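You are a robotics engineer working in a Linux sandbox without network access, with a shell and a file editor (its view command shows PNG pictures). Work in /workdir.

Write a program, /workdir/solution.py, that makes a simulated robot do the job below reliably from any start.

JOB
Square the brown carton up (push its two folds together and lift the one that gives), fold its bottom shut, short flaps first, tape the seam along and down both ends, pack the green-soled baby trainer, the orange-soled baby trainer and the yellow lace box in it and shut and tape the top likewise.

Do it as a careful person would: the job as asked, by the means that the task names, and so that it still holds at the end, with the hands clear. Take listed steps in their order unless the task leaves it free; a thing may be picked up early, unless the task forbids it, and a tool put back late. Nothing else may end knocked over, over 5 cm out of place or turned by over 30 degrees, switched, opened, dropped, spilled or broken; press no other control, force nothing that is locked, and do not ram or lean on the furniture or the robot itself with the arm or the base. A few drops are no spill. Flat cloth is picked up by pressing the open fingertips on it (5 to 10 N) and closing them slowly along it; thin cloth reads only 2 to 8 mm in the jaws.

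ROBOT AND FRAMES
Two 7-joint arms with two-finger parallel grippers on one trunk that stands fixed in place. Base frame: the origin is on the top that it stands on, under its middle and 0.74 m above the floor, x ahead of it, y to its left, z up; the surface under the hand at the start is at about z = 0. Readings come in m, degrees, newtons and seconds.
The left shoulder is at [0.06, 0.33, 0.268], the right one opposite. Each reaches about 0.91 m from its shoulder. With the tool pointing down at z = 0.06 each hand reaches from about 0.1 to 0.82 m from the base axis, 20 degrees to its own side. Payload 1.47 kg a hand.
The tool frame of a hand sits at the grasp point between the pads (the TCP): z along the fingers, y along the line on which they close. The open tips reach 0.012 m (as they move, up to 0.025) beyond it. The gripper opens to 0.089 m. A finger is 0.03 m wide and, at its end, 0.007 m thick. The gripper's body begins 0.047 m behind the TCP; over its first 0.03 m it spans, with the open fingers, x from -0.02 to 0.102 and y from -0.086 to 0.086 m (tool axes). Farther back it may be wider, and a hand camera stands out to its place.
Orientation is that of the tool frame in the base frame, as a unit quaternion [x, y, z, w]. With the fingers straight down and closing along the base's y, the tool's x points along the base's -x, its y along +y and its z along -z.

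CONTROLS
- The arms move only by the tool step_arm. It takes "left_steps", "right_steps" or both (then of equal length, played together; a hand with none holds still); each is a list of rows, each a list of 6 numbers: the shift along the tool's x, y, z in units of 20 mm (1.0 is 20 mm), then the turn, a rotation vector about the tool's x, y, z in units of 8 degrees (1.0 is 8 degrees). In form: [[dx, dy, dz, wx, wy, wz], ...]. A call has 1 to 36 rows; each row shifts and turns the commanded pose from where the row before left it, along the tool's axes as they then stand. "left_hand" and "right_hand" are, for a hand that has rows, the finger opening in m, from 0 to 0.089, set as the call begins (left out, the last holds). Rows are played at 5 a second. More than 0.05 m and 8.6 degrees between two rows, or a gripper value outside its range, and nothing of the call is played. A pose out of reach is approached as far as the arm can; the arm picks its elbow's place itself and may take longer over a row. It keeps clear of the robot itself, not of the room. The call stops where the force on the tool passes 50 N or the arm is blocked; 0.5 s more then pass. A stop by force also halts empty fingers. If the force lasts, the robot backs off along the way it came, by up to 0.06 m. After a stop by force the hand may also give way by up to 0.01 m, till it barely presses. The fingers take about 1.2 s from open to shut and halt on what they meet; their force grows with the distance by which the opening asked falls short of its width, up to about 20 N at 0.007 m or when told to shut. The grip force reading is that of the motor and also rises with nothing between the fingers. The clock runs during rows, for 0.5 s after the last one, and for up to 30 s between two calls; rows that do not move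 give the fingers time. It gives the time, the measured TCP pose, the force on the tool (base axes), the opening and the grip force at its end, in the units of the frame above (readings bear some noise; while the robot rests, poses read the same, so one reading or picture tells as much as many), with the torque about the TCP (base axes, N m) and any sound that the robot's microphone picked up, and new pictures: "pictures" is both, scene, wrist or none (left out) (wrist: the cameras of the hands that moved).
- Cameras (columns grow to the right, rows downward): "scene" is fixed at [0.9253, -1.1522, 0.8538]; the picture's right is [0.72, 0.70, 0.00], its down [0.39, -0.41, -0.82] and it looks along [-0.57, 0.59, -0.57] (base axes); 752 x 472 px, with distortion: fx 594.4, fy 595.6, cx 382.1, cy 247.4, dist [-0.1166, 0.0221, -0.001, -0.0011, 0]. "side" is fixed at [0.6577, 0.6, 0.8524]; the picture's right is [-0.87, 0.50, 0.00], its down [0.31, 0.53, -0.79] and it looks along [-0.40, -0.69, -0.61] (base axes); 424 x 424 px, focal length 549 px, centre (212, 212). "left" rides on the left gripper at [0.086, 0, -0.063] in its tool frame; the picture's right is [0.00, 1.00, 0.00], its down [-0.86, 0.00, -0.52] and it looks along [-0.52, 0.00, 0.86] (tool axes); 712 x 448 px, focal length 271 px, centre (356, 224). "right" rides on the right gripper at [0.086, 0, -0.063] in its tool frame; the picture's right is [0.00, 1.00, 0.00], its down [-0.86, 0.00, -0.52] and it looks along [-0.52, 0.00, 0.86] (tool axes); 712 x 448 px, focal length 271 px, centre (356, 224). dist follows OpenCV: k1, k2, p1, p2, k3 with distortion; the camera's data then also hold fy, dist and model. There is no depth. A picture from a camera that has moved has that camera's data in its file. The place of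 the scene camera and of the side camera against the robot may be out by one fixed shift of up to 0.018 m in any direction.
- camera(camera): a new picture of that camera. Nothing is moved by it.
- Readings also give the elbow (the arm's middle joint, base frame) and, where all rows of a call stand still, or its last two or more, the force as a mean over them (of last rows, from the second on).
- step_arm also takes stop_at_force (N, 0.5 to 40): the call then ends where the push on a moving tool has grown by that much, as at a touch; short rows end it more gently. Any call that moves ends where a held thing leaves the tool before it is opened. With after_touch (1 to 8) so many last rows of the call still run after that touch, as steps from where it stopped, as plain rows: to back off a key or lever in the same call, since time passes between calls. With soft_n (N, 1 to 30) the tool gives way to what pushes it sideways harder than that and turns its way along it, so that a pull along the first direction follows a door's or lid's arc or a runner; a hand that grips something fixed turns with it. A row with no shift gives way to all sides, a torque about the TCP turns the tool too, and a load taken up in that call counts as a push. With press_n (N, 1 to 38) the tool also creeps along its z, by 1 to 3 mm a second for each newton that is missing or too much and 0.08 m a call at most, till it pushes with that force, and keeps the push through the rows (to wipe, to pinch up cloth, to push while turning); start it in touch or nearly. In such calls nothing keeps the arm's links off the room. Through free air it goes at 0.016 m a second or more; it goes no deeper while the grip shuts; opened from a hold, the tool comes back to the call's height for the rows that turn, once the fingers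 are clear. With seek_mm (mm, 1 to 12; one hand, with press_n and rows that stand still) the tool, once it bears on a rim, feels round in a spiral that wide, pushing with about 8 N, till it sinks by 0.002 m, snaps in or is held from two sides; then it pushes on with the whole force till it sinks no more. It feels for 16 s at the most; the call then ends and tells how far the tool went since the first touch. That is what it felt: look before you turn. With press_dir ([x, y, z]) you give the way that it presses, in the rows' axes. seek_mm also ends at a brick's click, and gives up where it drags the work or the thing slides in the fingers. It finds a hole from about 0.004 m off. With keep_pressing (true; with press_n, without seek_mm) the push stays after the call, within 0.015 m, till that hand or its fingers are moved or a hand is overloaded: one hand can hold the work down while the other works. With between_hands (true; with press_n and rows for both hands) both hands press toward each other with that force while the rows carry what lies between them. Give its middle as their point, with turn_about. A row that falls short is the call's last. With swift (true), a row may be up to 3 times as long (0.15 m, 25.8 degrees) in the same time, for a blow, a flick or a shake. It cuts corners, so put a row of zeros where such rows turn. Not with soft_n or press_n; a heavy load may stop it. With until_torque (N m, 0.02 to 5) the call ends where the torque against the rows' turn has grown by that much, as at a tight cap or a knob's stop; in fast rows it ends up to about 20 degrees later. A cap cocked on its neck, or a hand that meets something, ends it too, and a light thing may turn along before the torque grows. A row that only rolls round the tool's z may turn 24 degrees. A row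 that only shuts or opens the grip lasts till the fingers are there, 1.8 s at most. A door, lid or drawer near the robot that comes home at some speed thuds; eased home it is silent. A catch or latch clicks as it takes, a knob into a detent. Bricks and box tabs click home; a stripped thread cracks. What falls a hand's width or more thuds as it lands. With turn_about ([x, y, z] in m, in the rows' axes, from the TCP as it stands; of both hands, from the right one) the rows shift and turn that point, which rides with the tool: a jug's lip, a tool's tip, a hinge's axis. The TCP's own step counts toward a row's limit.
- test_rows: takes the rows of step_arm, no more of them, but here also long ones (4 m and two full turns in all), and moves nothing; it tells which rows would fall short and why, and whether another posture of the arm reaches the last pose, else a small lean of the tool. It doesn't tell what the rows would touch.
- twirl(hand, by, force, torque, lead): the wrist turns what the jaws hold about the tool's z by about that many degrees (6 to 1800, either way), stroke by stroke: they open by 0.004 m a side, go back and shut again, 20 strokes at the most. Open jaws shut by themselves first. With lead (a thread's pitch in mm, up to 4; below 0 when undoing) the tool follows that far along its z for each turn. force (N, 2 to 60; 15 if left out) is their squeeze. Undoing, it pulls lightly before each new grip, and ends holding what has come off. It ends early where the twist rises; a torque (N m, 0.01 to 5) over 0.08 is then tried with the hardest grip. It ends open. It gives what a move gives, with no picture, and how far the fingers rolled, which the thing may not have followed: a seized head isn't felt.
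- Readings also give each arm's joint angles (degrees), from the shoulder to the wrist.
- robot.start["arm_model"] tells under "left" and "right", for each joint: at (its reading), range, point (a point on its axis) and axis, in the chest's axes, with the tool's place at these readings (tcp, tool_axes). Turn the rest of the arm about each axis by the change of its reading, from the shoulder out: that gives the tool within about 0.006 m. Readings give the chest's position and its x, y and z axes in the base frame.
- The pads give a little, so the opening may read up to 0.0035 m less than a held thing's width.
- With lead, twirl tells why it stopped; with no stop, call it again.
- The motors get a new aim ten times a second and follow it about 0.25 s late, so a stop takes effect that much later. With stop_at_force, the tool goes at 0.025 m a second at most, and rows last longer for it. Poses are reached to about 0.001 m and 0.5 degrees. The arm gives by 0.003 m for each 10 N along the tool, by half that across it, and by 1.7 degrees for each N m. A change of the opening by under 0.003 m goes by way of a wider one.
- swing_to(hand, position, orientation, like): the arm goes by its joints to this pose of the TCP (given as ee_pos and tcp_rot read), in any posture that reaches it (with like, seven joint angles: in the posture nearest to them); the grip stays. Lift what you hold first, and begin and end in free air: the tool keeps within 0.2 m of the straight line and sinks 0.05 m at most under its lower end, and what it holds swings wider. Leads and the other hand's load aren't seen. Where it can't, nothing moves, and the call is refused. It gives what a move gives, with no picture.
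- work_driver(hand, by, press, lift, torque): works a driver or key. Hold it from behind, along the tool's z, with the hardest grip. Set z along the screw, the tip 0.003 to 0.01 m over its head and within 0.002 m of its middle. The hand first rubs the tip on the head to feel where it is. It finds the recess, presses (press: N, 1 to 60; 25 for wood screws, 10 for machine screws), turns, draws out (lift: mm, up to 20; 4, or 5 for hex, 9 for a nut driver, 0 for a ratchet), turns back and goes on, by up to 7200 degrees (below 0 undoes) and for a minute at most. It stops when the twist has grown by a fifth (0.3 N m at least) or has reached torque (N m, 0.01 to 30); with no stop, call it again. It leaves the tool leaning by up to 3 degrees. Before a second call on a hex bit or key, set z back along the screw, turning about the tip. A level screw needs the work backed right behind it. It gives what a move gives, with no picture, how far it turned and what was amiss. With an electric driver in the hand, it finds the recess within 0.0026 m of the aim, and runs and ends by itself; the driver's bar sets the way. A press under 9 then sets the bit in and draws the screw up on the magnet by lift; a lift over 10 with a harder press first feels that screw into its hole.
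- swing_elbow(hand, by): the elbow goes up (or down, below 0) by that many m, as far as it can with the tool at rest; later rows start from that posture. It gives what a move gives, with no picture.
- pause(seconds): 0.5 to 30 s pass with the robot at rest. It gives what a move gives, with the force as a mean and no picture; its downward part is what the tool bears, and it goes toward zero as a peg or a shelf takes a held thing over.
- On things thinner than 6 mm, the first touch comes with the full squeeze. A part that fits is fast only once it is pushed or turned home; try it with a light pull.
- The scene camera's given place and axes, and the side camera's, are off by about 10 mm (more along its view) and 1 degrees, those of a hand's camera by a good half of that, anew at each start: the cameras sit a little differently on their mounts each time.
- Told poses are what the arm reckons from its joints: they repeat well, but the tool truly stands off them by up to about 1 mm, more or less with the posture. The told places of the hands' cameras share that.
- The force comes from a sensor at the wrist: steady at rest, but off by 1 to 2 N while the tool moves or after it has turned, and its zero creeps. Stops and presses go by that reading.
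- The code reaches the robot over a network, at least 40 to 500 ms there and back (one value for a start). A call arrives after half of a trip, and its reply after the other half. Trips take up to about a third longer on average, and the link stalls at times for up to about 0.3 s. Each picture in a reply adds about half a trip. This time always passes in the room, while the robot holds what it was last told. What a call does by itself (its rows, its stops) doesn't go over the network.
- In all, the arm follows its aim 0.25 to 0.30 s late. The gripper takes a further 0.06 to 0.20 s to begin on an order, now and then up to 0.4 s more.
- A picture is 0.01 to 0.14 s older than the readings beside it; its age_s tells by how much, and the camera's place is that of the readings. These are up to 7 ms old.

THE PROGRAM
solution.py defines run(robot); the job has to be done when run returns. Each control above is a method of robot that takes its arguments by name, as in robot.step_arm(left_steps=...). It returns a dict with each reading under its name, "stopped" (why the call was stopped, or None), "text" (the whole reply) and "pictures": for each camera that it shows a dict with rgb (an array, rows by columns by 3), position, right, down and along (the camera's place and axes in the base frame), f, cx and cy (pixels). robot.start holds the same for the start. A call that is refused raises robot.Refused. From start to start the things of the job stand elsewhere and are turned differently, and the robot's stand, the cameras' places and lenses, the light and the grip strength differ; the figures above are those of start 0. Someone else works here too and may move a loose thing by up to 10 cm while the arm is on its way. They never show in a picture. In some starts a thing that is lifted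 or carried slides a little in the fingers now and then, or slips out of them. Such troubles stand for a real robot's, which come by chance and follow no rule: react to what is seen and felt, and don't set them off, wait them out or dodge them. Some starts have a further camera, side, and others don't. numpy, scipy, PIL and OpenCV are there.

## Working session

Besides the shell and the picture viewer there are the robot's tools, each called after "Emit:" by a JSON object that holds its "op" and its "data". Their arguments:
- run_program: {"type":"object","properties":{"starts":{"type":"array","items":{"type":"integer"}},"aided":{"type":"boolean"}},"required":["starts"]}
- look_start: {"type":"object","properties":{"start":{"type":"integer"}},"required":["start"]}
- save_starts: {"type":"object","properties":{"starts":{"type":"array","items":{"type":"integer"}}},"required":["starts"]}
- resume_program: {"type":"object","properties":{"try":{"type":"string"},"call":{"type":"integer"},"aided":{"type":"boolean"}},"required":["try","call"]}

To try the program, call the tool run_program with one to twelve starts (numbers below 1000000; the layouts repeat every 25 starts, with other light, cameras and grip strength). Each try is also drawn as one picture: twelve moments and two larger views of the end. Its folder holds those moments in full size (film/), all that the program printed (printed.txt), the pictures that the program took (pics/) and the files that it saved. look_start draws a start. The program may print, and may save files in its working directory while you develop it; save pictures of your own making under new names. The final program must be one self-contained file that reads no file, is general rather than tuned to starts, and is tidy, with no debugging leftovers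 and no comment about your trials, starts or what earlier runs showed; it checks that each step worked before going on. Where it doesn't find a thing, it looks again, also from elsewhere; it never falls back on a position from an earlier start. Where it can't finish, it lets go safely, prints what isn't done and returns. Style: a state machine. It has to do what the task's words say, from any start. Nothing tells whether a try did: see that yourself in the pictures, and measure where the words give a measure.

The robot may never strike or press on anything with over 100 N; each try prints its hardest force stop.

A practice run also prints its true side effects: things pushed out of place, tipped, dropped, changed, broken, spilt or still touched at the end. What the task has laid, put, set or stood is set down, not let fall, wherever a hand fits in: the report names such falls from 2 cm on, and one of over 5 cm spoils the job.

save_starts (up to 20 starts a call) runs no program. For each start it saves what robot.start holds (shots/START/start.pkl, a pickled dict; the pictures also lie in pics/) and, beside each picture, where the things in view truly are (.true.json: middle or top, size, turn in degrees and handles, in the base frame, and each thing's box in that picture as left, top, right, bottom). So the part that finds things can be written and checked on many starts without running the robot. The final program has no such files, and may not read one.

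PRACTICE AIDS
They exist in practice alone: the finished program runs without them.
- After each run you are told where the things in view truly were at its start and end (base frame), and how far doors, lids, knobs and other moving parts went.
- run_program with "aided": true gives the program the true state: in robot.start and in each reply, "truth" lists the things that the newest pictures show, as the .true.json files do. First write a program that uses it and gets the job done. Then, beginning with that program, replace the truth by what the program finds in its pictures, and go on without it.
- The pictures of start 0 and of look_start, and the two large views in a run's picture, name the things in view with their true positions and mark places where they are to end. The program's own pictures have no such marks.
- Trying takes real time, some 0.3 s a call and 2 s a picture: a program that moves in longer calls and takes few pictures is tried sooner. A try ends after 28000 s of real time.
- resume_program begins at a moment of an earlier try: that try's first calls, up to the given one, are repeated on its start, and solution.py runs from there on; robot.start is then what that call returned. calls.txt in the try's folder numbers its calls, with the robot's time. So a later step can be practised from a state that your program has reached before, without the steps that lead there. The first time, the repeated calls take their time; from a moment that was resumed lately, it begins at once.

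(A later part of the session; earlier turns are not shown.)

```bash
cd /workdir && wc -l src/*.py && cat src/d2_eyes.py
```

```text
   129 src/a_geom.py
   476 src/b_arm.py
   159 src/c_things.py
   233 src/d1_sight.py
   211 src/d2_eyes.py
   930 src/e_job.py
  2138 total


# ---------------------------------------------------------------- looking

HAND_CAMERA = shift(0.086, 0, -0.063) @ turn(Y, -31.16) @ turn(Z, 90)
POLE_BALLS = np.array(chain(0, 0.018, (0, 0, 0.03), (0, 0, 0.7)))[:, 1:]
TABLE, MAP_CELL = ((-0.1, 0.55), (-0.8, 0.45)), 0.01
ALL_YAWS = np.arange(0, 360, 6)
OVER_OPEN_TOP = shift(0, 0.01, 0.23) @ down(-90) @ turn(Y, 10)

# Viewpoints: where the camera is, what it looks at, and the heading of the picture's top.
SURVEY = {LEFT: [((0.40, 0.25, 0.46), (0.22, 0.22, 0), 0), ((0.26, 0.04, 0.46), (0.24, 0.1, 0), -80),
                 ((0.17, 0.08, 0.48), (0.3, 0.05, 0), -160), ((0.36, 0.05, 0.50), (0.15, -0.05, 0), 0)],
          RIGHT: [((0.40, -0.25, 0.46), (0.22, -0.22, 0), 0), ((0.26, -0.04, 0.46), (0.24, -0.1, 0), 80),
                  ((0.17, -0.12, 0.48), (0.33, -0.15, 0), 160), ((0.3, -0.62, 0.46), (0.18, -0.58, 0), -40)]}
WIDER_SURVEY = {LEFT: [((0.42, 0.36, 0.42), (0.3, 0.34, 0), 0), ((0.14, 0.09, 0.42), (0.04, 0.18, 0), -50)],
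                RIGHT: [((0.42, -0.45, 0.42), (0.32, -0.45, 0), 0), ((0.03, -0.66, 0.46), (0.02, -0.55, 0), -90),
                        ((0.42, -0.7, 0.44), (0.34, -0.68, 0), -30), ((0.14, -0.09, 0.42), (0.04, -0.18, 0), 50),
                        ((0.2, -0.12, 0.44), (-0.06, -0.2, 0), 25)]}


def viewing(eye, target, heading):
    """The pose of the tool for a viewpoint."""
    along = np.subtract(target, eye) / norm(np.subtract(target, eye))
    right = np.cross(along, (cos(heading), sin(heading), 0))
    T = shift(eye)
    T[:3, :3] = np.column_stack([right / norm(right), np.cross(along, right / norm(right)), along])
    return T @ inv(HAND_CAMERA)


def around(T, distance, angle):
    """The area and the yaws of the poses near T."""
    return T[:2, 3:] + [-distance, distance], yaw_of(T) + np.arange(-angle, angle + 1, 6)


class Eyes:
    """Finds things with the hands' cameras, and keeps their places and the rig's obstacles up to date."""

    def __init__(self, rig):
        self.rig = rig
        self.mounts, self.greys = dict.fromkeys(HANDS, BASE), dict.fromkeys(HANDS, PLAIN_GREY)
        self.places, self.tumbles = {}, {}
        self.stance, self.flaps = FLAT, None
        self.bare_map = False

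    def view(self, hand):
        rig = self.rig
        picture = rig.robot.camera(camera=hand)['pictures'][hand]
        arms = [rig.arms[arm].balls(rig.joints(arm), finger_balls(rig.width(arm))) for arm in HANDS]
        balls = np.vstack([POLE_BALLS, *(np.c_[centres[0], radii] for centres, radii in arms)])
        return View(hand, picture, balls, self.mounts[hand], self.greys[hand])

    def tour(self, viewpoints):
        rig, views = self.rig, []
        for hand in HANDS:
            rig.rest(OTHER[hand])
            for viewpoint in viewpoints[hand]:
                rig.ready({hand: [viewing(*viewpoint)]})
                views.append(self.view(hand))
        return views

    def survey(self, names):
        """Looks the table over for the named things, and learns from the pictures how the cameras see."""
        rig = self.rig
        if not self.places:
            rig.obstacles[LEAFLET] = [Block(BASE, (0.15, 1), (-1, 1), (0, 0.28)), Block(BASE, (-1, -0.15), (-1, 1), (0, 0.28))]
        views = [self.view(hand) for hand in HANDS]
        for viewpoints in (SURVEY, WIDER_SURVEY):
            views += self.tour(viewpoints)
            pairs = match_features(views)
            self.mounts = calibrate(pairs)
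            self.greys = {hand: table_grey([view for view in views if view.hand == hand]) for hand in HANDS}
            for view in views:
                view.adjust(self.mounts[view.hand], self.greys[view.hand])
            names = [name for name in names if not self.find_anywhere(name, views)]
            leaflet = find_leaflet(pairs, self.mounts)
            if leaflet is not None:
                self.note(LEAFLET, leaflet)
            if LEAFLET in self.places and not names:
                break
        if LEAFLET not in self.places:
            rig.obstacles[LEAFLET] = rig.obstacles[LEAFLET][-1:]
        self.map_table(views)
        if names:
            raise Trouble(f'the {names[0]} is nowhere to be seen')

    def map_table(self, views):
        """Marks where table has been seen with nothing on it but things of the job."""
        cells = np.stack(np.meshgrid(*(np.arange(*span, MAP_CELL) for span in TABLE), 0, indexing='ij'), -1)[:, :, 0]
        self.bare_map |= np.nan_to_num(share_of(views, 'grey', cells)) > 0.25
        for name in (*GOODS, GUN, CARTON):
            for block in self.rig.obstacles.get(name, ()):
                self.bare_map |= block.distance(cells) < (0.035 if name == GUN else 0.012)

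    def bare(self, points):
        cells = (points[:, :2] - np.array(TABLE)[:, 0]) / MAP_CELL
        return map_coordinates(self.bare_map, cells.T, order=0).all()

    def attitude(self, name):
        return tumbled(name, self.tumbles[name]) if name in self.tumbles else BASE

    def note(self, name, place):
        self.places[name] = place
        self.rig.obstacles[name] = carton_blocks(place, self.stance) if name == CARTON else blocks_of(name, place @ self.attitude(name))

    def expect(self, stance, flaps=None, place=None):
        """Takes on what the hands have done to the carton; flaps are the angles of the short and the long ones."""
        self.stance, self.flaps = stance, flaps
        self.note(CARTON, self.places[CARTON] if place is None else place)

    def looks_of(self, name):
        if name == CARTON:
            return carton_looks(self.stance, self.flaps)
        return LOOKS[name, self.tumbles[name]] if name in self.tumbles else LOOKS[name]

    def find(self, name, views, area, yaws):
        """Notes where the views show a thing; returns how well it fits there, or 0 if they do not show it."""
        squared = name == CARTON and self.stance != FLAT
        for view in views:
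            view.screens = [] if squared or self.stance == FLAT else self.rig.obstacles[CARTON]
        fit, place, _ = locate(views, self.looks_of(name), area, yaws, [self.places[name]] if squared else [])
        if fit < (0.68 if name == CARTON and not squared else 0.45):
            return 0
        if name == CARTON and name not in self.places:
            place = facing_sheet(views, place)
        elif name == CARTON and gap(place, self.places[name])[1] > 90:
            place = place @ on_table(0, 0 if squared else -WIDTH, 180)
        self.note(name, place)
        return fit

    def find_anywhere(self, name, views):
        """As find, for a thing that may be anywhere on the table and may have fallen over."""
        self.tumbles.pop(name, None)
        fit = self.find(name, views, TABLE, ALL_YAWS)
        if fit < 0.75 and name in TUMBLES:
            fallen_fit, place, tumble = locate_fallen(views, name, TABLE, ALL_YAWS)
            if fallen_fit > max(fit, 0.45):
                fit, self.tumbles[name] = fallen_fit, tumble
                self.note(name, place)
        return fit

    def spot(self, name, hand):
        """Measures, from where the hand is, a thing that ought to be about where it was."""
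        if not self.find(name, [self.view(hand)], *around(self.places[name], 0.03, 18)):
            raise Trouble(f'the {name} is not where it was')
        return self.places[name]

    def lies_still(self, name, hand):
        """Whether a thing right under the hand lies where it was measured."""
        view, place, looks = self.view(hand), self.places[name], self.looks_of(name)
        core = footprint(name, place, -0.01)
        covered = view.read(view.edge_distance(next(iter(looks.parts()))), core)[view.sees(core)] < 0
        return covered.sum() >= 0.72 * len(covered) and gap(fit_outline([view], looks, place)[1], place)[0] < 0.023

    def in_hand(self, name, hand, hold):
        """How a thing is held now that it may have slid or turned between the pads; None if it is not seen."""
        pads, tool = turn(X, 90), self.rig.pose(hand)
        parts = {colour: [apply(inv(hold @ pads), part) for part in group] for colour, group in LOOKS[name].parts().items()}
        fit, place, _ = fit_outline([self.view(hand)], Looks([], lambda: parts), tool @ pads)
        return hold @ pads @ inv(place) @ tool if fit > 0.4 else None

    def inspect_carton(self):
        """Measures the carton from above both its ends; returns the views and how well it fits them."""
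        self.rig.ready(both(lambda hand: [edge_on(hand, (0.255, 0.115 * SIDE[hand] - 0.035, 0.35), 12)]))
        self.rig.grip(both(lambda hand: OPEN))
        views = [self.view(hand) for hand in HANDS]
        return views, self.find(CARTON, views, *around(self.places[CARTON], 0.13, 72 if self.stance == FLAT else 36))

    def carton(self):
        if not self.inspect_carton()[1]:
            raise Trouble('the carton is not where it was')
        return self.places[CARTON]

    def confirm(self, stance, flaps=None, place=None):
        """Checks that the carton is as the hands should have left it. If it is not, it is taken to be as before."""
        before = self.stance, self.flaps
        self.expect(stance, flaps, place)
        views, fit = self.inspect_carton()
        place = self.places[CARTON]
        if stance == before[0]:
            tips = [apply(raised(place, HEIGHT[stance]), FLAP_TIPS[k]) for k in range(4) if flaps[k % 2]]
            unchanged = any(np.nanmin(share_of(views, 'card', points), initial=1) > 0.9 for points in tips)
        else:
            unchanged = locate(views, carton_looks(*before), *around(place, 0.13, 36), [place])[0] > fit
        if unchanged:
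            self.expect(*before)
            raise Trouble('a flap still stands up' if stance == before[0] else f'the carton is still {before[0]}')

    def seam_taped(self):
        """Whether tape shows all along the seam and down both ends: redder than the card beside it, or paler where it gleams."""
        views, fit = self.inspect_carton()
        top = raised(self.places[CARTON], HEIGHT[self.stance])

        def colour(view, run, aside):
            """At a run from the middle, measured along the tape's way, and this far to both sides."""
            x, run, _ = corners((np.add.outer((-aside, aside), (-0.004, 0, 0.004)).ravel(), run + np.array([-0.004, 0, 0.004]), [0])).T
            points = apply(top, np.c_[x, np.clip(run, -END, END), np.minimum(END - np.abs(run), 0)])
            return np.median([view.read(channel, points) + 1 for channel in cv2.split(view.rgb)], axis=1)

        def shows_tape(view, run):
            red, green, blue = colour(view, run, 0.011) / colour(view, run, 0.04)
            return SIDE[view.hand] * run > -END and (red > 1.045 * green or blue > 1.12)

        runs = np.outer((1, -1), (0.01, 0.03, 0.05, 0.07, 0.09, END + 0.022, END + 0.037)).ravel()
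        return fit and all(any(shows_tape(view, run) for view in views) for run in runs)

    def in_carton(self, name):
        floor = self.places[CARTON]
        self.rig.ready_alone(LEFT, [floor @ OVER_OPEN_TOP])
        views = [self.view(LEFT)]
        return any(search(views, LOOKS[key].marks, *around(floor, 0.07, 180)) for key in (name, *((name, tumble) for tumble in TUMBLES[name])))
```

```bash
cd /workdir && cat src/e_job.py | sed -n 1,470p
```

```text
# ---------------------------------------------------------------- poses of the hands

TURNING_SPOT, SQUARING_SPOT, STANDING_SPOT = on_table(0.285, -0.075), on_table(0.232, 0.0), on_table(0.272, -0.035)
GUN_SPOT, RELAY_SPOT = on_table(0.19, -0.57, 15), on_table(0.29, -0.38, -90)
BENCH_DEPTH = 0.365
BENCH, SQUARING_STRIP = Block(BASE, (0.1, BENCH_DEPTH), (-0.28, 0.125), (0, 1)), Block(BASE, (0.2, 0.26), (-0.32, 0.18), (0, 1))
GRASP_HEIGHT = {GREEN: 0.044, ORANGE: 0.044, LACES: 0.028}
GUN_HOLD = shift(GUN_GRIP) @ down(0) @ turn(Y, 60)
TAPE_TAIL = 0.056


def both(way_of):
    return {hand: way_of(hand) for hand in HANDS}


def edge_on(hand, point, tilt, roll=0.0):
    """The hand, leaning out to its own side, with the narrow side of its fingertips at the point."""
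    side = SIDE[hand]
    return shift(point) @ turn(Y, roll) @ turn(X, -side * tilt) @ down(90 * side) @ shift(0.015, 0, -0.023)


def on_long_flap(hand, hinges, angle, radius=0.055, away=0.0, y=-0.005):
    """The shut fingers on the outside of a long flap: the left hand's is the far one."""
    off, side = CARD + away, SIDE[hand]
    x = WIDTH / 2 - radius * sin(angle) + off * cos(angle) + 0.007
    return hinges @ edge_on(hand, (side * x, side * y, 0.014 + radius * cos(angle) + off * sin(angle)), 27, side * 10)


def sheet_way(sheet):
    """The places through which the flat carton goes to the squaring spot. It is turned round clear of the mast."""
    strokes = int(np.ceil(abs(yaw_of(sheet)) / 65))
    yaws = np.linspace(yaw_of(sheet), 0, strokes + 1) if strokes > 1 else ()
    stops = [TURNING_SPOT @ turn(Z, yaw) @ shift(0, WIDTH / 2, 0) for yaw in yaws]
    return [sheet, *(T for T in stops if gap(T, sheet)[0] > 0.025), SQUARING_SPOT]


def shuffle(first, last):
    """The way of fingertips that slide a thing. They only turn it while it moves, so they add small circles to a short way."""
    length, angle = gap(first, last)
    circles = max(0, int(np.ceil((angle - length / 0.004) / 16)))
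    return [shift(0.015 * (1 - cos(360 * circles * share)), 0.015 * sin(360 * circles * share), 0) @ blend(first, last, share)
            for share in np.linspace(0, 1, 12 * max(circles, 1) + 1)]


def gun_lift(back, aside):
    """Poses of the gun, in the frame in which it lay, as it is raised on its nose, which is drawn back and aside."""
    nose = shift(GUN_NOSE)
    angles = np.arange(0, 91, 5)
    way = [shift(-back * share, aside * share ** 2, z) @ nose @ turn(Y, angle) @ inv(nose) for angle, share, z
           in zip(angles, np.minimum(angles / 45, 1), np.interp(angles, [0, 5, 45, 70, 90], [0, 0.002, 0, 0, 0.008]))]
    return way + [raised(way[-1], 0.08)]


def grasps_of(name, along=None, pitches=(0, 15, -15, 30, -30, 45), headings=(0, 180), leans=(0,)):
    """Poses of the tool in a thing's frame that hold it across its width, the plainest first; by default the firm ones."""
    along = along or [0 if name == LACES else -0.012]
    return [shift(x, 0, GRASP_HEIGHT[name] + 0.02 * abs(sin(lean))) @ turn(X, lean) @ down(heading) @ turn(Y, pitch)
            for lean in leans for pitch in pitches for x in along for heading in headings]


def grasps_at(point, lean=0):
    """As grasps_of, for any point. The hand leans farther toward the thing's back than toward its front."""
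    return [shift(point) @ turn(X, lean) @ shift(0, 0, 0.012 * abs(sin(pitch))) @ turn(Y, pitch) @ down(heading)
            for pitch in (0, -20, 20, -40) for heading in (0, 180)]


def approach(T):
    """The way down to T. Into the bay between the arms' bases it leads from the front."""
    above, (x, y) = raised(T, 0.1), T[:2, 3]
    entry = [shift(0.22 - x, np.clip(y, -0.14, 0.14) - y, 0.02) @ above] if x < 0.15 and abs(y) < 0.3 else []
    return [*entry, above, T]


def openness(T):
    """How far a place is from the nearer arm's axis."""
    return min(norm((T - foot.frame)[:2, 3]) for foot in ARM_FEET)


def balls_of(name, pose):
    if name == GUN:
        return np.c_[apply(pose, GUN_BALLS[:, :3]), GUN_BALLS[:, 3]]
    along, across, up = EXTENT[name]
    radius = max(across[1], up[1] / 2)
    centres = [(x, 0, up[1] / 2) for x in np.linspace(along[0] + radius, along[1] - radius, 4)]
    return np.c_[apply(pose, centres), np.full(4, radius)]


class Berth:
    """Where one of the goods goes in the carton, how it has to be held for that, and the yaw at which it waits.

    Between the flaps the hand only fits near the middle, with its camera along the seam. So it leans
    to set a thing down toward one side, and then shoves it on to the wall. shove tells from which x
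    to which the fingertips then go, how far the hand leans there, and how wide the fingers spread.
    """

    def __init__(self, name, yaw, x, y, lean, along, pitches, shove=None):
        self.name, self.yaw, self.x, self.y, self.lean, self.shove = name, yaw, x, y, lean, shove
        self.holds = grasps_of(name, [along], pitches, [0], [0])
        if name == LACES:
            self.holds += [turn(Z, 180) @ hold for hold in self.holds]

    def tool(self, carton, hold):
        level = turn(Z, -90 * np.sign(hold[0, 0])) @ hold
        height = 2 * CARD + level[2, 3] * cos(self.lean) + EXTENT[self.name][1][1] * sin(abs(self.lean))
        return carton @ shift(self.x, self.y + level[1, 3], height) @ turn(Y, -self.lean) @ shift(-level[:3, 3]) @ level

    def shoving(self, carton):
        first, last, lean, _ = self.shove
        return [carton @ shift(x, 0.047, z) @ turn(Y, -tilt) @ down(-90) @ turn(Y, -5) @ shift(0, 0, -tip_length(0))
                for x, z, tilt in ((first, 0.21, 0), (first, 0.09, 0), (first, 0.013, 0), (last, 0.013, lean), (last, 0.21, lean))]


BERTHS = {LACES: Berth(LACES, 0, 0.019, 0.06, 20, 0.018, (-8, 0, -18), shove=(-0.009, 0.027, 14, 0)),
          ORANGE: Berth(ORANGE, 0, -0.019, 0.03, -20, -0.006, (-5, 3, -18), shove=(0.013, 0.006, 0, 0.04)),
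          GREEN: Berth(GREEN, 180, 0.003, -0.028, 4, -0.02, (20, 14, 26))}


class Seam:
    """The poses of both hands for taping. The gun is drawn from the carton's left end to its right.

    slip is how far the roller is, in the gun's frame, from where a true hold would have it.
    """

    ASIDE = shift(0.131, -0.036, 0.205) @ down(-97) @ turn(Y, 20)

    def __init__(self, carton, top, slip):
        self.carton, self.top, self.slip = carton, top, slip
        out, over = END + ROLLER_RADIUS, ROLLER_RADIUS
        self.crossing = [self.roller(-0.12, 0.085, 20), self.roller(0.125, 0.085, 10)]
        self.coming = [self.roller(out + 0.02, 0.075, 12), self.roller(out + 0.03, -0.04, 6)]
        self.first_end = [self.roller(out, z, 5) for z in np.linspace(-TAPE_TAIL, -0.012, 4)]
        self.first_edge = self.roller(out + 0.008, over + 0.01, 8)
        self.along = [self.roller(y, over, np.interp(y, [-0.11, 0.06], [25, 3])) for y in np.linspace(0.104, -0.104, 9)]
        self.last_edge = [self.roller(-0.104, over + 0.018, lean) for lean in range(32, 73, 8)] + [self.roller(-out - 0.01, over + 0.01, 72)]
        self.last_end = [self.roller(-out, z, 72) for z in np.linspace(-0.013, -TAPE_TAIL, 4)]
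        self.cut = self.roller(-out - 0.11, 0.01 - TAPE_TAIL, 65)
        self.holding, self.steadying = self.holder(-0.056, -42, 28), self.holder(-0.025, -35, 15)
        self.over_flaps = [raised(self.ASIDE, max(top - 0.11, 0)), raised(self.holder(-0.068, -50, 35), 0.083)]

    def roller(self, y, z, lean):
        """The gun leans along the seam, and at the left end also a little away from the left arm."""
        upright = turn(Y, np.interp(y, [-0.05, 0.06], [0, 3])) @ turn(X, lean) @ turn(Y, 90)
        return self.carton @ shift(0, y, self.top + z) @ upright @ shift(-self.slip - GUN_ROLLER) @ GUN_HOLD

    def holder(self, y, heading, pitch):
        return shift(apply(self.carton, (0, y, self.top))) @ down(heading) @ turn(Y, pitch) @ shift(0.009, 0, -tip_length(OPEN))

    def rehearsal(self):
        """The ways of both hands through all of the taping."""
        stages = [(raised(self.ASIDE, 0.09), self.crossing[:1]), (self.ASIDE, self.crossing),
                  (self.over_flaps[0], self.crossing[1:]), (self.over_flaps[1], self.crossing[1:] + self.coming),
                  (self.holding, [self.coming[1], self.first_end[0], self.first_end[-1], self.first_edge, self.along[1]]),
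                  (raised(self.holding, 0.04), self.along[1:2]), (self.ASIDE, [self.along[1], self.along[-1], self.last_edge[-1]]),
                  (self.steadying, [self.last_edge[-1], self.last_end[-1], self.cut])]
        return {LEFT: [left for left, rights in stages for _ in rights], RIGHT: [T for _, rights in stages for T in rights]}


# ---------------------------------------------------------------- the job

TRIES, VISITS = 7, 20
RECOVERY = {'back_off': 'free_hands', 'free_hands': 'weigh_up', 'weigh_up': 'give_up', 'survey': 'back_off',
            'put_upright': 'back_off', 'give_up': 'done'}
RESUME = {'place_sheet': 'clear_bench', 'square_up': 'clear_bench', 'fold_last_flap': 'pin_short_flaps', 'tuck_in': 'pack',
          'tape_last_end': 'put_gun_down', **dict.fromkeys(('hold_flaps', 'tape_first_end', 'tape_seam', 'check_seam'), 'take_gun')}


class Job:
    """Each state is a method that returns the name of the next state.

    A state that meets trouble leads to back_off, unless RECOVERY says otherwise. Once the hands
    are free and the table has been surveyed anew, the work goes on where RESUME says.
    """

    def __init__(self, robot):
        self.rig = Rig(robot)
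        self.eyes = Eyes(self.rig)
        self.state, self.resume_at = 'survey', 'clear_bench'
        self.home = {}
        self.laid_out, self.packed, self.taped = [], [], []
        self.held, self.slip, self.aside = None, np.zeros(3), 0.0
        self.visits, self.failures = collections.Counter(), collections.Counter()

    def run(self):
        while self.state != 'done':
            state = self.state
            self.visits[state] += 1
            try:
                self.state = self.step() if self.visits[state] <= VISITS else 'give_up'
            except (Trouble, self.rig.robot.Refused) as trouble:
                print(f'{state}: {trouble}')
                self.failures[state] += 1
                if state not in RECOVERY:
                    self.resume_at = RESUME.get(state, state)
                self.state = RECOVERY.get(state, 'back_off')
            if state not in RECOVERY and (self.state not in RECOVERY or self.failures[state] % 3 == 0):
                self.rig.dead_ends.clear()

    def step(self):
        return getattr(self, self.state)()

    # at the start, and after trouble

    def back_off(self):
        rig = self.rig
        low = {hand: T for hand, T in rig.aim.items() if T[2, 3] < 0.3 or len(rig.load[hand])}
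        if low:
            rig.move({hand: [shift(0, -0.1 * T[1, 2], 0.13) @ T] for hand, T in low.items()}, step=0.005, stop_at_force=25)
        return 'free_hands'

    def free_hands(self):
        if self.held and self.still_held():
            name, hand, hold = self.held
            if hold is GUN_HOLD:
                self.lay_gun_down()
            else:
                spots = [self.eyes.places[name], *self.spots_near(name, self.eyes.places[name])]
                self.lay_down(spots[self.rig.choose([approach(spot @ hold) for spot in spots], (), [hand])[2] or 0])
        return 'weigh_up'

    def weigh_up(self):
        return 'give_up' if self.held or max(self.failures.values()) > TRIES else 'survey'

    def survey(self):
        eyes = self.eyes
        if self.resume_at == 'pack' and eyes.in_carton(self.unpacked()[0]):
            return 'tuck_in'
        eyes.survey([CARTON, GUN, *self.unpacked()])
        return 'put_upright' if eyes.tumbles else self.resume_at

    def put_upright(self):
        """Picks a fallen thing up, and sets it down rolled so far that it settles on its next side."""
        rig, (name, tumble) = self.rig, min(self.eyes.tumbles.items())
        rolled = turn(X, tumble.righting) @ shift(0, 0, -tumble.height)
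        balls = balls_of(name, rolled @ tumbled(name, tumble))
        rolled = raised(rolled, np.max(balls[:, 3] - balls[:, 2]))
        place = self.eyes.places[name]
        spots = self.spots_near(GUN, GUN_SPOT) * (name == GUN) + self.spots_near(name, place)

        def way_to(spot, hold):
            T = spot @ rolled @ hold
            away = shift(-T[:3, 2] * (0.075, 0.075, 0.04)) @ T
            return [raised(place @ hold, 0.1), raised(T, 0.1), T, away, raised(away, 0.12)]

        move = self.easiest_carry(name, grasps_at(tumble.grip, wrap(tumble.roll, 90)), spots, way_to)
        if not move:
            self.shove_clear(name)
            return 'survey'
        hand, hold, spot = move
        lifted, *way = way_to(spot, hold)
        self.pick(name, hand, hold, [lifted, *way])
        rig.ready_alone(hand, way)
        rig.move({hand: way[:2]}, step=0.005, stop_at_force=4)
        self.let_go(rig.width(hand) + 0.016)
        self.eyes.note(name, spot)
        rig.follow({hand: way[2:]}, step=0.006)
        return 'survey'

    def give_up(self):
        rig = self.rig
        if self.held:
            hand = self.held[1]
            rig.move({hand: [raised(rig.aim[hand], -rig.aim[hand][2, 3])]}, step=0.005, stop_at_force=3)
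            self.let_go(OPEN)
            self.back_off()
        steps = {'square the carton up': self.eyes.stance != FLAT, 'shut and tape its bottom': INVERTED in self.taped,
                 **{'pack the ' + name: name in self.packed for name in GOODS}, 'shut and tape its top': UPRIGHT in self.taped}
        print('Not done:', ', '.join(step for step, done in steps.items() if not done) or 'put the tape gun back')
        return 'done'

    # making room

    def bench(self):
        """The room that the work with the carton and the gun needs."""
        room = [BENCH, Block(GUN_SPOT, *np.add(EXTENT[GUN], (-0.025, 0.025)))]
        if self.eyes.stance == FLAT:
            sheets = fill_in({CARTON: sheet_way(self.eyes.places[CARTON])}, 0.03, 10)[CARTON]
            room += [SQUARING_STRIP, *(Block(T, *SHEET) for T in sheets)]
        return room

    def clear_bench(self):
        """Lays the goods in a row beside the bench, the outermost first and the lace box last."""
        places = self.eyes.places
        waiting = [name for name in GOODS if name not in self.laid_out or nearest(self.bench(), footprint(name, places[name])) < 0]
        if not waiting:
            return 'lay_gun_ready'
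        self.set_aside(max(waiting, key=lambda name: (name != LACES, places[name][1, 3])))
        return 'clear_bench'

    def others(self, name):
        return ARM_FEET + [block for other, group in self.rig.obstacles.items() if other not in (name, 'table') for block in group]

    def opening(self, name):
        return 0.079 if name in self.eyes.tumbles else 0.066

    def easiest_carry(self, name, holds, spots, way_to=lambda spot, hold: approach(spot @ hold)):
        """Which hand takes a thing by which of the holds to which of the spots, the earlier the better; None if none does."""
        limit, best = TOO_AWKWARD, None
        for taking_cost, hand, hold in self.takings(name, holds):
            if taking_cost + FAIR < limit:
                cost, _, index = self.rig.choose([way_to(spot, hold) for spot in spots], [name], [hand], FAIR)
                if taking_cost + cost < limit:
                    limit, best = taking_cost + cost, (hand, hold, spots[index])
        return best

    def easiest_hold(self, name, place, holds, hands=HANDS):
        """Which hand takes a thing most easily by which of the holds: (cost, hand, hold)."""
        def fits(hold):
            fingers = apply(place @ hold, finger_balls(self.opening(name))[:, :3])
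            knuckles, thing = fingers[3::4], balls_of(name, inv(hold) @ self.eyes.attitude(name))
            return (nearest(self.others(name), fingers) > 0.002 and nearest(self.others(name), knuckles) > 0.011
                    and ball_gap(HAND_BALLS[None, :, :3], HAND_BALLS[:, 3], thing[None, :, :3], thing[:, 3]) > 0.005)

        holds = list(filter(fits, holds))
        cost, hand, index = self.rig.choose([approach(place @ hold) for hold in holds], [name], hands)
        return cost, hand, holds[index] if hand else None

    def takings(self, name, holds):
        """The ways to take a thing where it lies, as (cost, hand, hold), the easiest first."""
        found = [self.easiest_hold(name, self.eyes.places[name], [hold], [hand]) for hand in HANDS for hold in holds]
        return sorted((taking for taking in found if taking[1]), key=lambda taking: taking[0])

    def packing_cost(self, name, place):
        """How awkward it will be to take a thing from a place once the carton stands."""
        self.rig.obstacles[UPRIGHT] = carton_blocks(STANDING_SPOT, UPRIGHT)
        cost = self.easiest_hold(name, place, BERTHS[name].holds, [LEFT])[0]
        del self.rig.obstacles[UPRIGHT]
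        return cost

    def grasp(self, name, hand, hold, onward=()):
        """Closes the hand on a thing. Unless it has fallen over, the hand looks on its way down whether it is still there."""
        rig, eyes = self.rig, self.eyes
        place, upright = eyes.places[name], name not in eyes.tumbles
        way = approach(place @ hold)
        rig.grip({hand: self.opening(name)})
        rig.ready_alone(hand, [*way, *onward], [name])
        rig.follow({hand: way[:-1]})
        if upright and not near(eyes.spot(name, hand), place, 0.015, 12):
            raise Trouble(f'the {name} is not where it was')
        for height in (0.042, 0):
            rig.follow({hand: [raised(eyes.places[name] @ hold, height)]}, step=0.005, stop_at_force=7)
            if upright and name in GOODS and not eyes.lies_still(name, hand):
                raise Trouble(f'the {name} is not where it was')
        self.take_hold(name, hand, hold)

    def pick(self, name, hand, hold, onward=()):
        self.grasp(name, hand, hold, onward)
        self.rig.follow({hand: approach(self.rig.aim[hand])[::-1]}, step=0.015)
        self.check_hold()

    def take_hold(self, name, hand, hold):
        rig, eyes = self.rig, self.eyes
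        self.home.setdefault(name, eyes.places[name])
        rig.grip({hand: 0})
        self.held, rig.load[hand] = (name, hand, hold), balls_of(name, inv(hold) @ eyes.attitude(name))
        self.check_hold()
        del rig.obstacles[name]

    def let_go(self, opening):
        hand = self.held[1]
        self.held, self.rig.load[hand] = None, NO_BALLS
        self.rig.grip({hand: opening})

    def still_held(self):
        if self.rig.width(self.held[1]) < 0.015:
            self.let_go(OPEN)
        return bool(self.held)

    def spots_near(self, name, place, yaws=range(0, 360, 30), shunning=()):
        """Free spots for a thing, the nearest to the place first."""
        offsets = sorted(itertools.product(np.arange(-0.2, 0.21, 0.05), repeat=2), key=norm)
        spots = (shift(*offset, 0) @ place @ turn(Z, yaw) for offset in offsets for yaw in yaws)
        return list(itertools.islice((spot for spot in spots if self.is_free(name, spot, 0.03, shunning)), 120))

    def check_hold(self):
        name = self.held[0]
        if not self.still_held():
            raise Trouble(f'the {name} is not in the hand')

    def is_free(self, name, spot, room, shunning=()):
        patch = footprint(name, spot)
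        return (self.eyes.bare(footprint(name, spot, 0.016)) and nearest(self.others(name), patch) > room
                and all(nearest([block], patch) > 0.012 for block in shunning))

    def free_spots(self, name):
        """Places beside the bench with room all round, the best first, each with the cost of straying from the row."""
        bench, offered = self.bench(), []
        grid = itertools.product(np.arange(0.2, 0.5, 0.01), np.arange(0.1, 0.375, 0.01), range(-180, 180, 15))
        period = 180 if name == LACES else 360
        for cost, x, y, yaw in sorted((((x - 0.315) / 0.05) ** 2 - y / 0.03 + (wrap(yaw, period) / 20) ** 2, x, y, yaw) for x, y, yaw in grid):
            spot = on_table(x, y, BERTHS[name].yaw + yaw)
            if self.is_free(name, spot, 0.026, bench) and not any(near(spot, T, 0.025, 10) for _, T in offered):
                offered.append((cost, spot))
                yield cost - offered[0][0], spot

    def easiest_move(self, name, takings):
        """Which hand best carries a thing by which hold to which spot in the row; None if every way is awkward."""
        limit, best = 5 * FAIR, None
        for spot_cost, spot in self.free_spots(name):
            if takings[0][0] + spot_cost + EASY > limit:
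                break
            spot_cost += self.packing_cost(name, spot)
            for cost, hand, hold in takings:
                if cost + spot_cost < limit:
                    cost += spot_cost + self.easiest_hold(name, spot, [hold], [hand])[0]
                    if cost < limit:
                        limit, best = cost, (hand, hold, spot)
        return best

    def set_aside(self, name):
        """Carries one of the goods into the row, from where it is easy to pack; if that is full, just off the bench."""
        place, bench = self.eyes.places[name], self.bench()
        takings = [taking for taking in self.takings(name, grasps_of(name)) if taking[0] < 2 * FAIR]
        move = takings and self.easiest_move(name, takings)
        if move:
            self.carry(name, move)
        elif not takings or openness(place) < 0.25:
            return self.draw_out(name)
        elif nearest(bench, footprint(name, place)) < 0:
            self.carry(name, self.easiest_carry(name, grasps_of(name), self.spots_near(name, place, shunning=bench)))
        self.laid_out.append(name)

    def carry(self, name, move):
        if not move:
            return self.shove_clear(name)
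        hand, hold, spot = move
        self.pick(name, hand, hold)
        self.lay_down(spot)

    def shove_clear(self, name):
        """Slides a thing that no hand can close on to a freer spot."""
        x, y, z = apply(self.eyes.attitude(name), GUN_ROLL if name == GUN else np.mean(EXTENT[name], 1))
        holds = [shift(x, y, 2 * z) @ down(heading) @ turn(Y, pitch) @ shift(0, 0, -tip_length(0))
                 for pitch in (0, 30, -30) for heading in range(0, 360, 90)]
        spots = self.spots_near(name, self.eyes.places[name], [0])[:6]
        if not spots:
            raise Trouble(f'there is no room for the {name}')
        self.slide(name, max(spots, key=lambda spot: nearest(self.others(name), footprint(name, spot))), holds, 0)

    def draw_out(self, name):
        """Drags a thing away from the nearest arm's base by one end. On the table a poor hold will do."""
        rig, place = self.rig, self.eyes.places[name]
        spots = [shift(length * cos(heading), length * sin(heading), 0) @ place
                 for length in (0.08, 0.15, 0.22) for heading in range(-90, 91, 15)]
        spots = [spot for spot in spots if openness(spot) > openness(place) + 0.04 and self.is_free(name, spot, 0.012)]
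        limit, best = TOO_AWKWARD, None
        for cost, hand, hold in self.takings(name, grasps_of(name, (0.035, -0.035), range(-45, 61, 15), leans=(0, 12, -12, 20, -20))):
            leaning = (hold[2, 1] / 0.2) ** 2
            if cost + leaning + EASY < limit:
                cost, found, index = rig.choose([approach(place @ hold) + approach(spot @ hold)[::-1] for spot in spots], [name], [hand], FAIR)
                if found and cost + leaning < limit:
                    limit, best = cost + leaning, (hand, hold, spots[index])
        if not best:
            return self.shove_clear(name)
        hand, hold, spot = best
        self.grasp(name, hand, hold, approach(spot @ hold)[::-1])
        rig.follow({hand: [spot @ hold]}, step=0.005, stop_at_force=15)
        self.leave_at(spot)

    def lay_down(self, spot):
        rig, (_, hand, hold) = self.rig, self.held
        way = approach(spot @ hold)
        rig.ready_alone(hand, way)
        rig.follow({hand: way[:-1]})
        self.lower(way[-1], 0.05)
        self.leave_at(spot)

    def lower(self, T, leeway):
        """Lowers the held thing till it stands, which it has to with the hand at most the leeway above T."""
```

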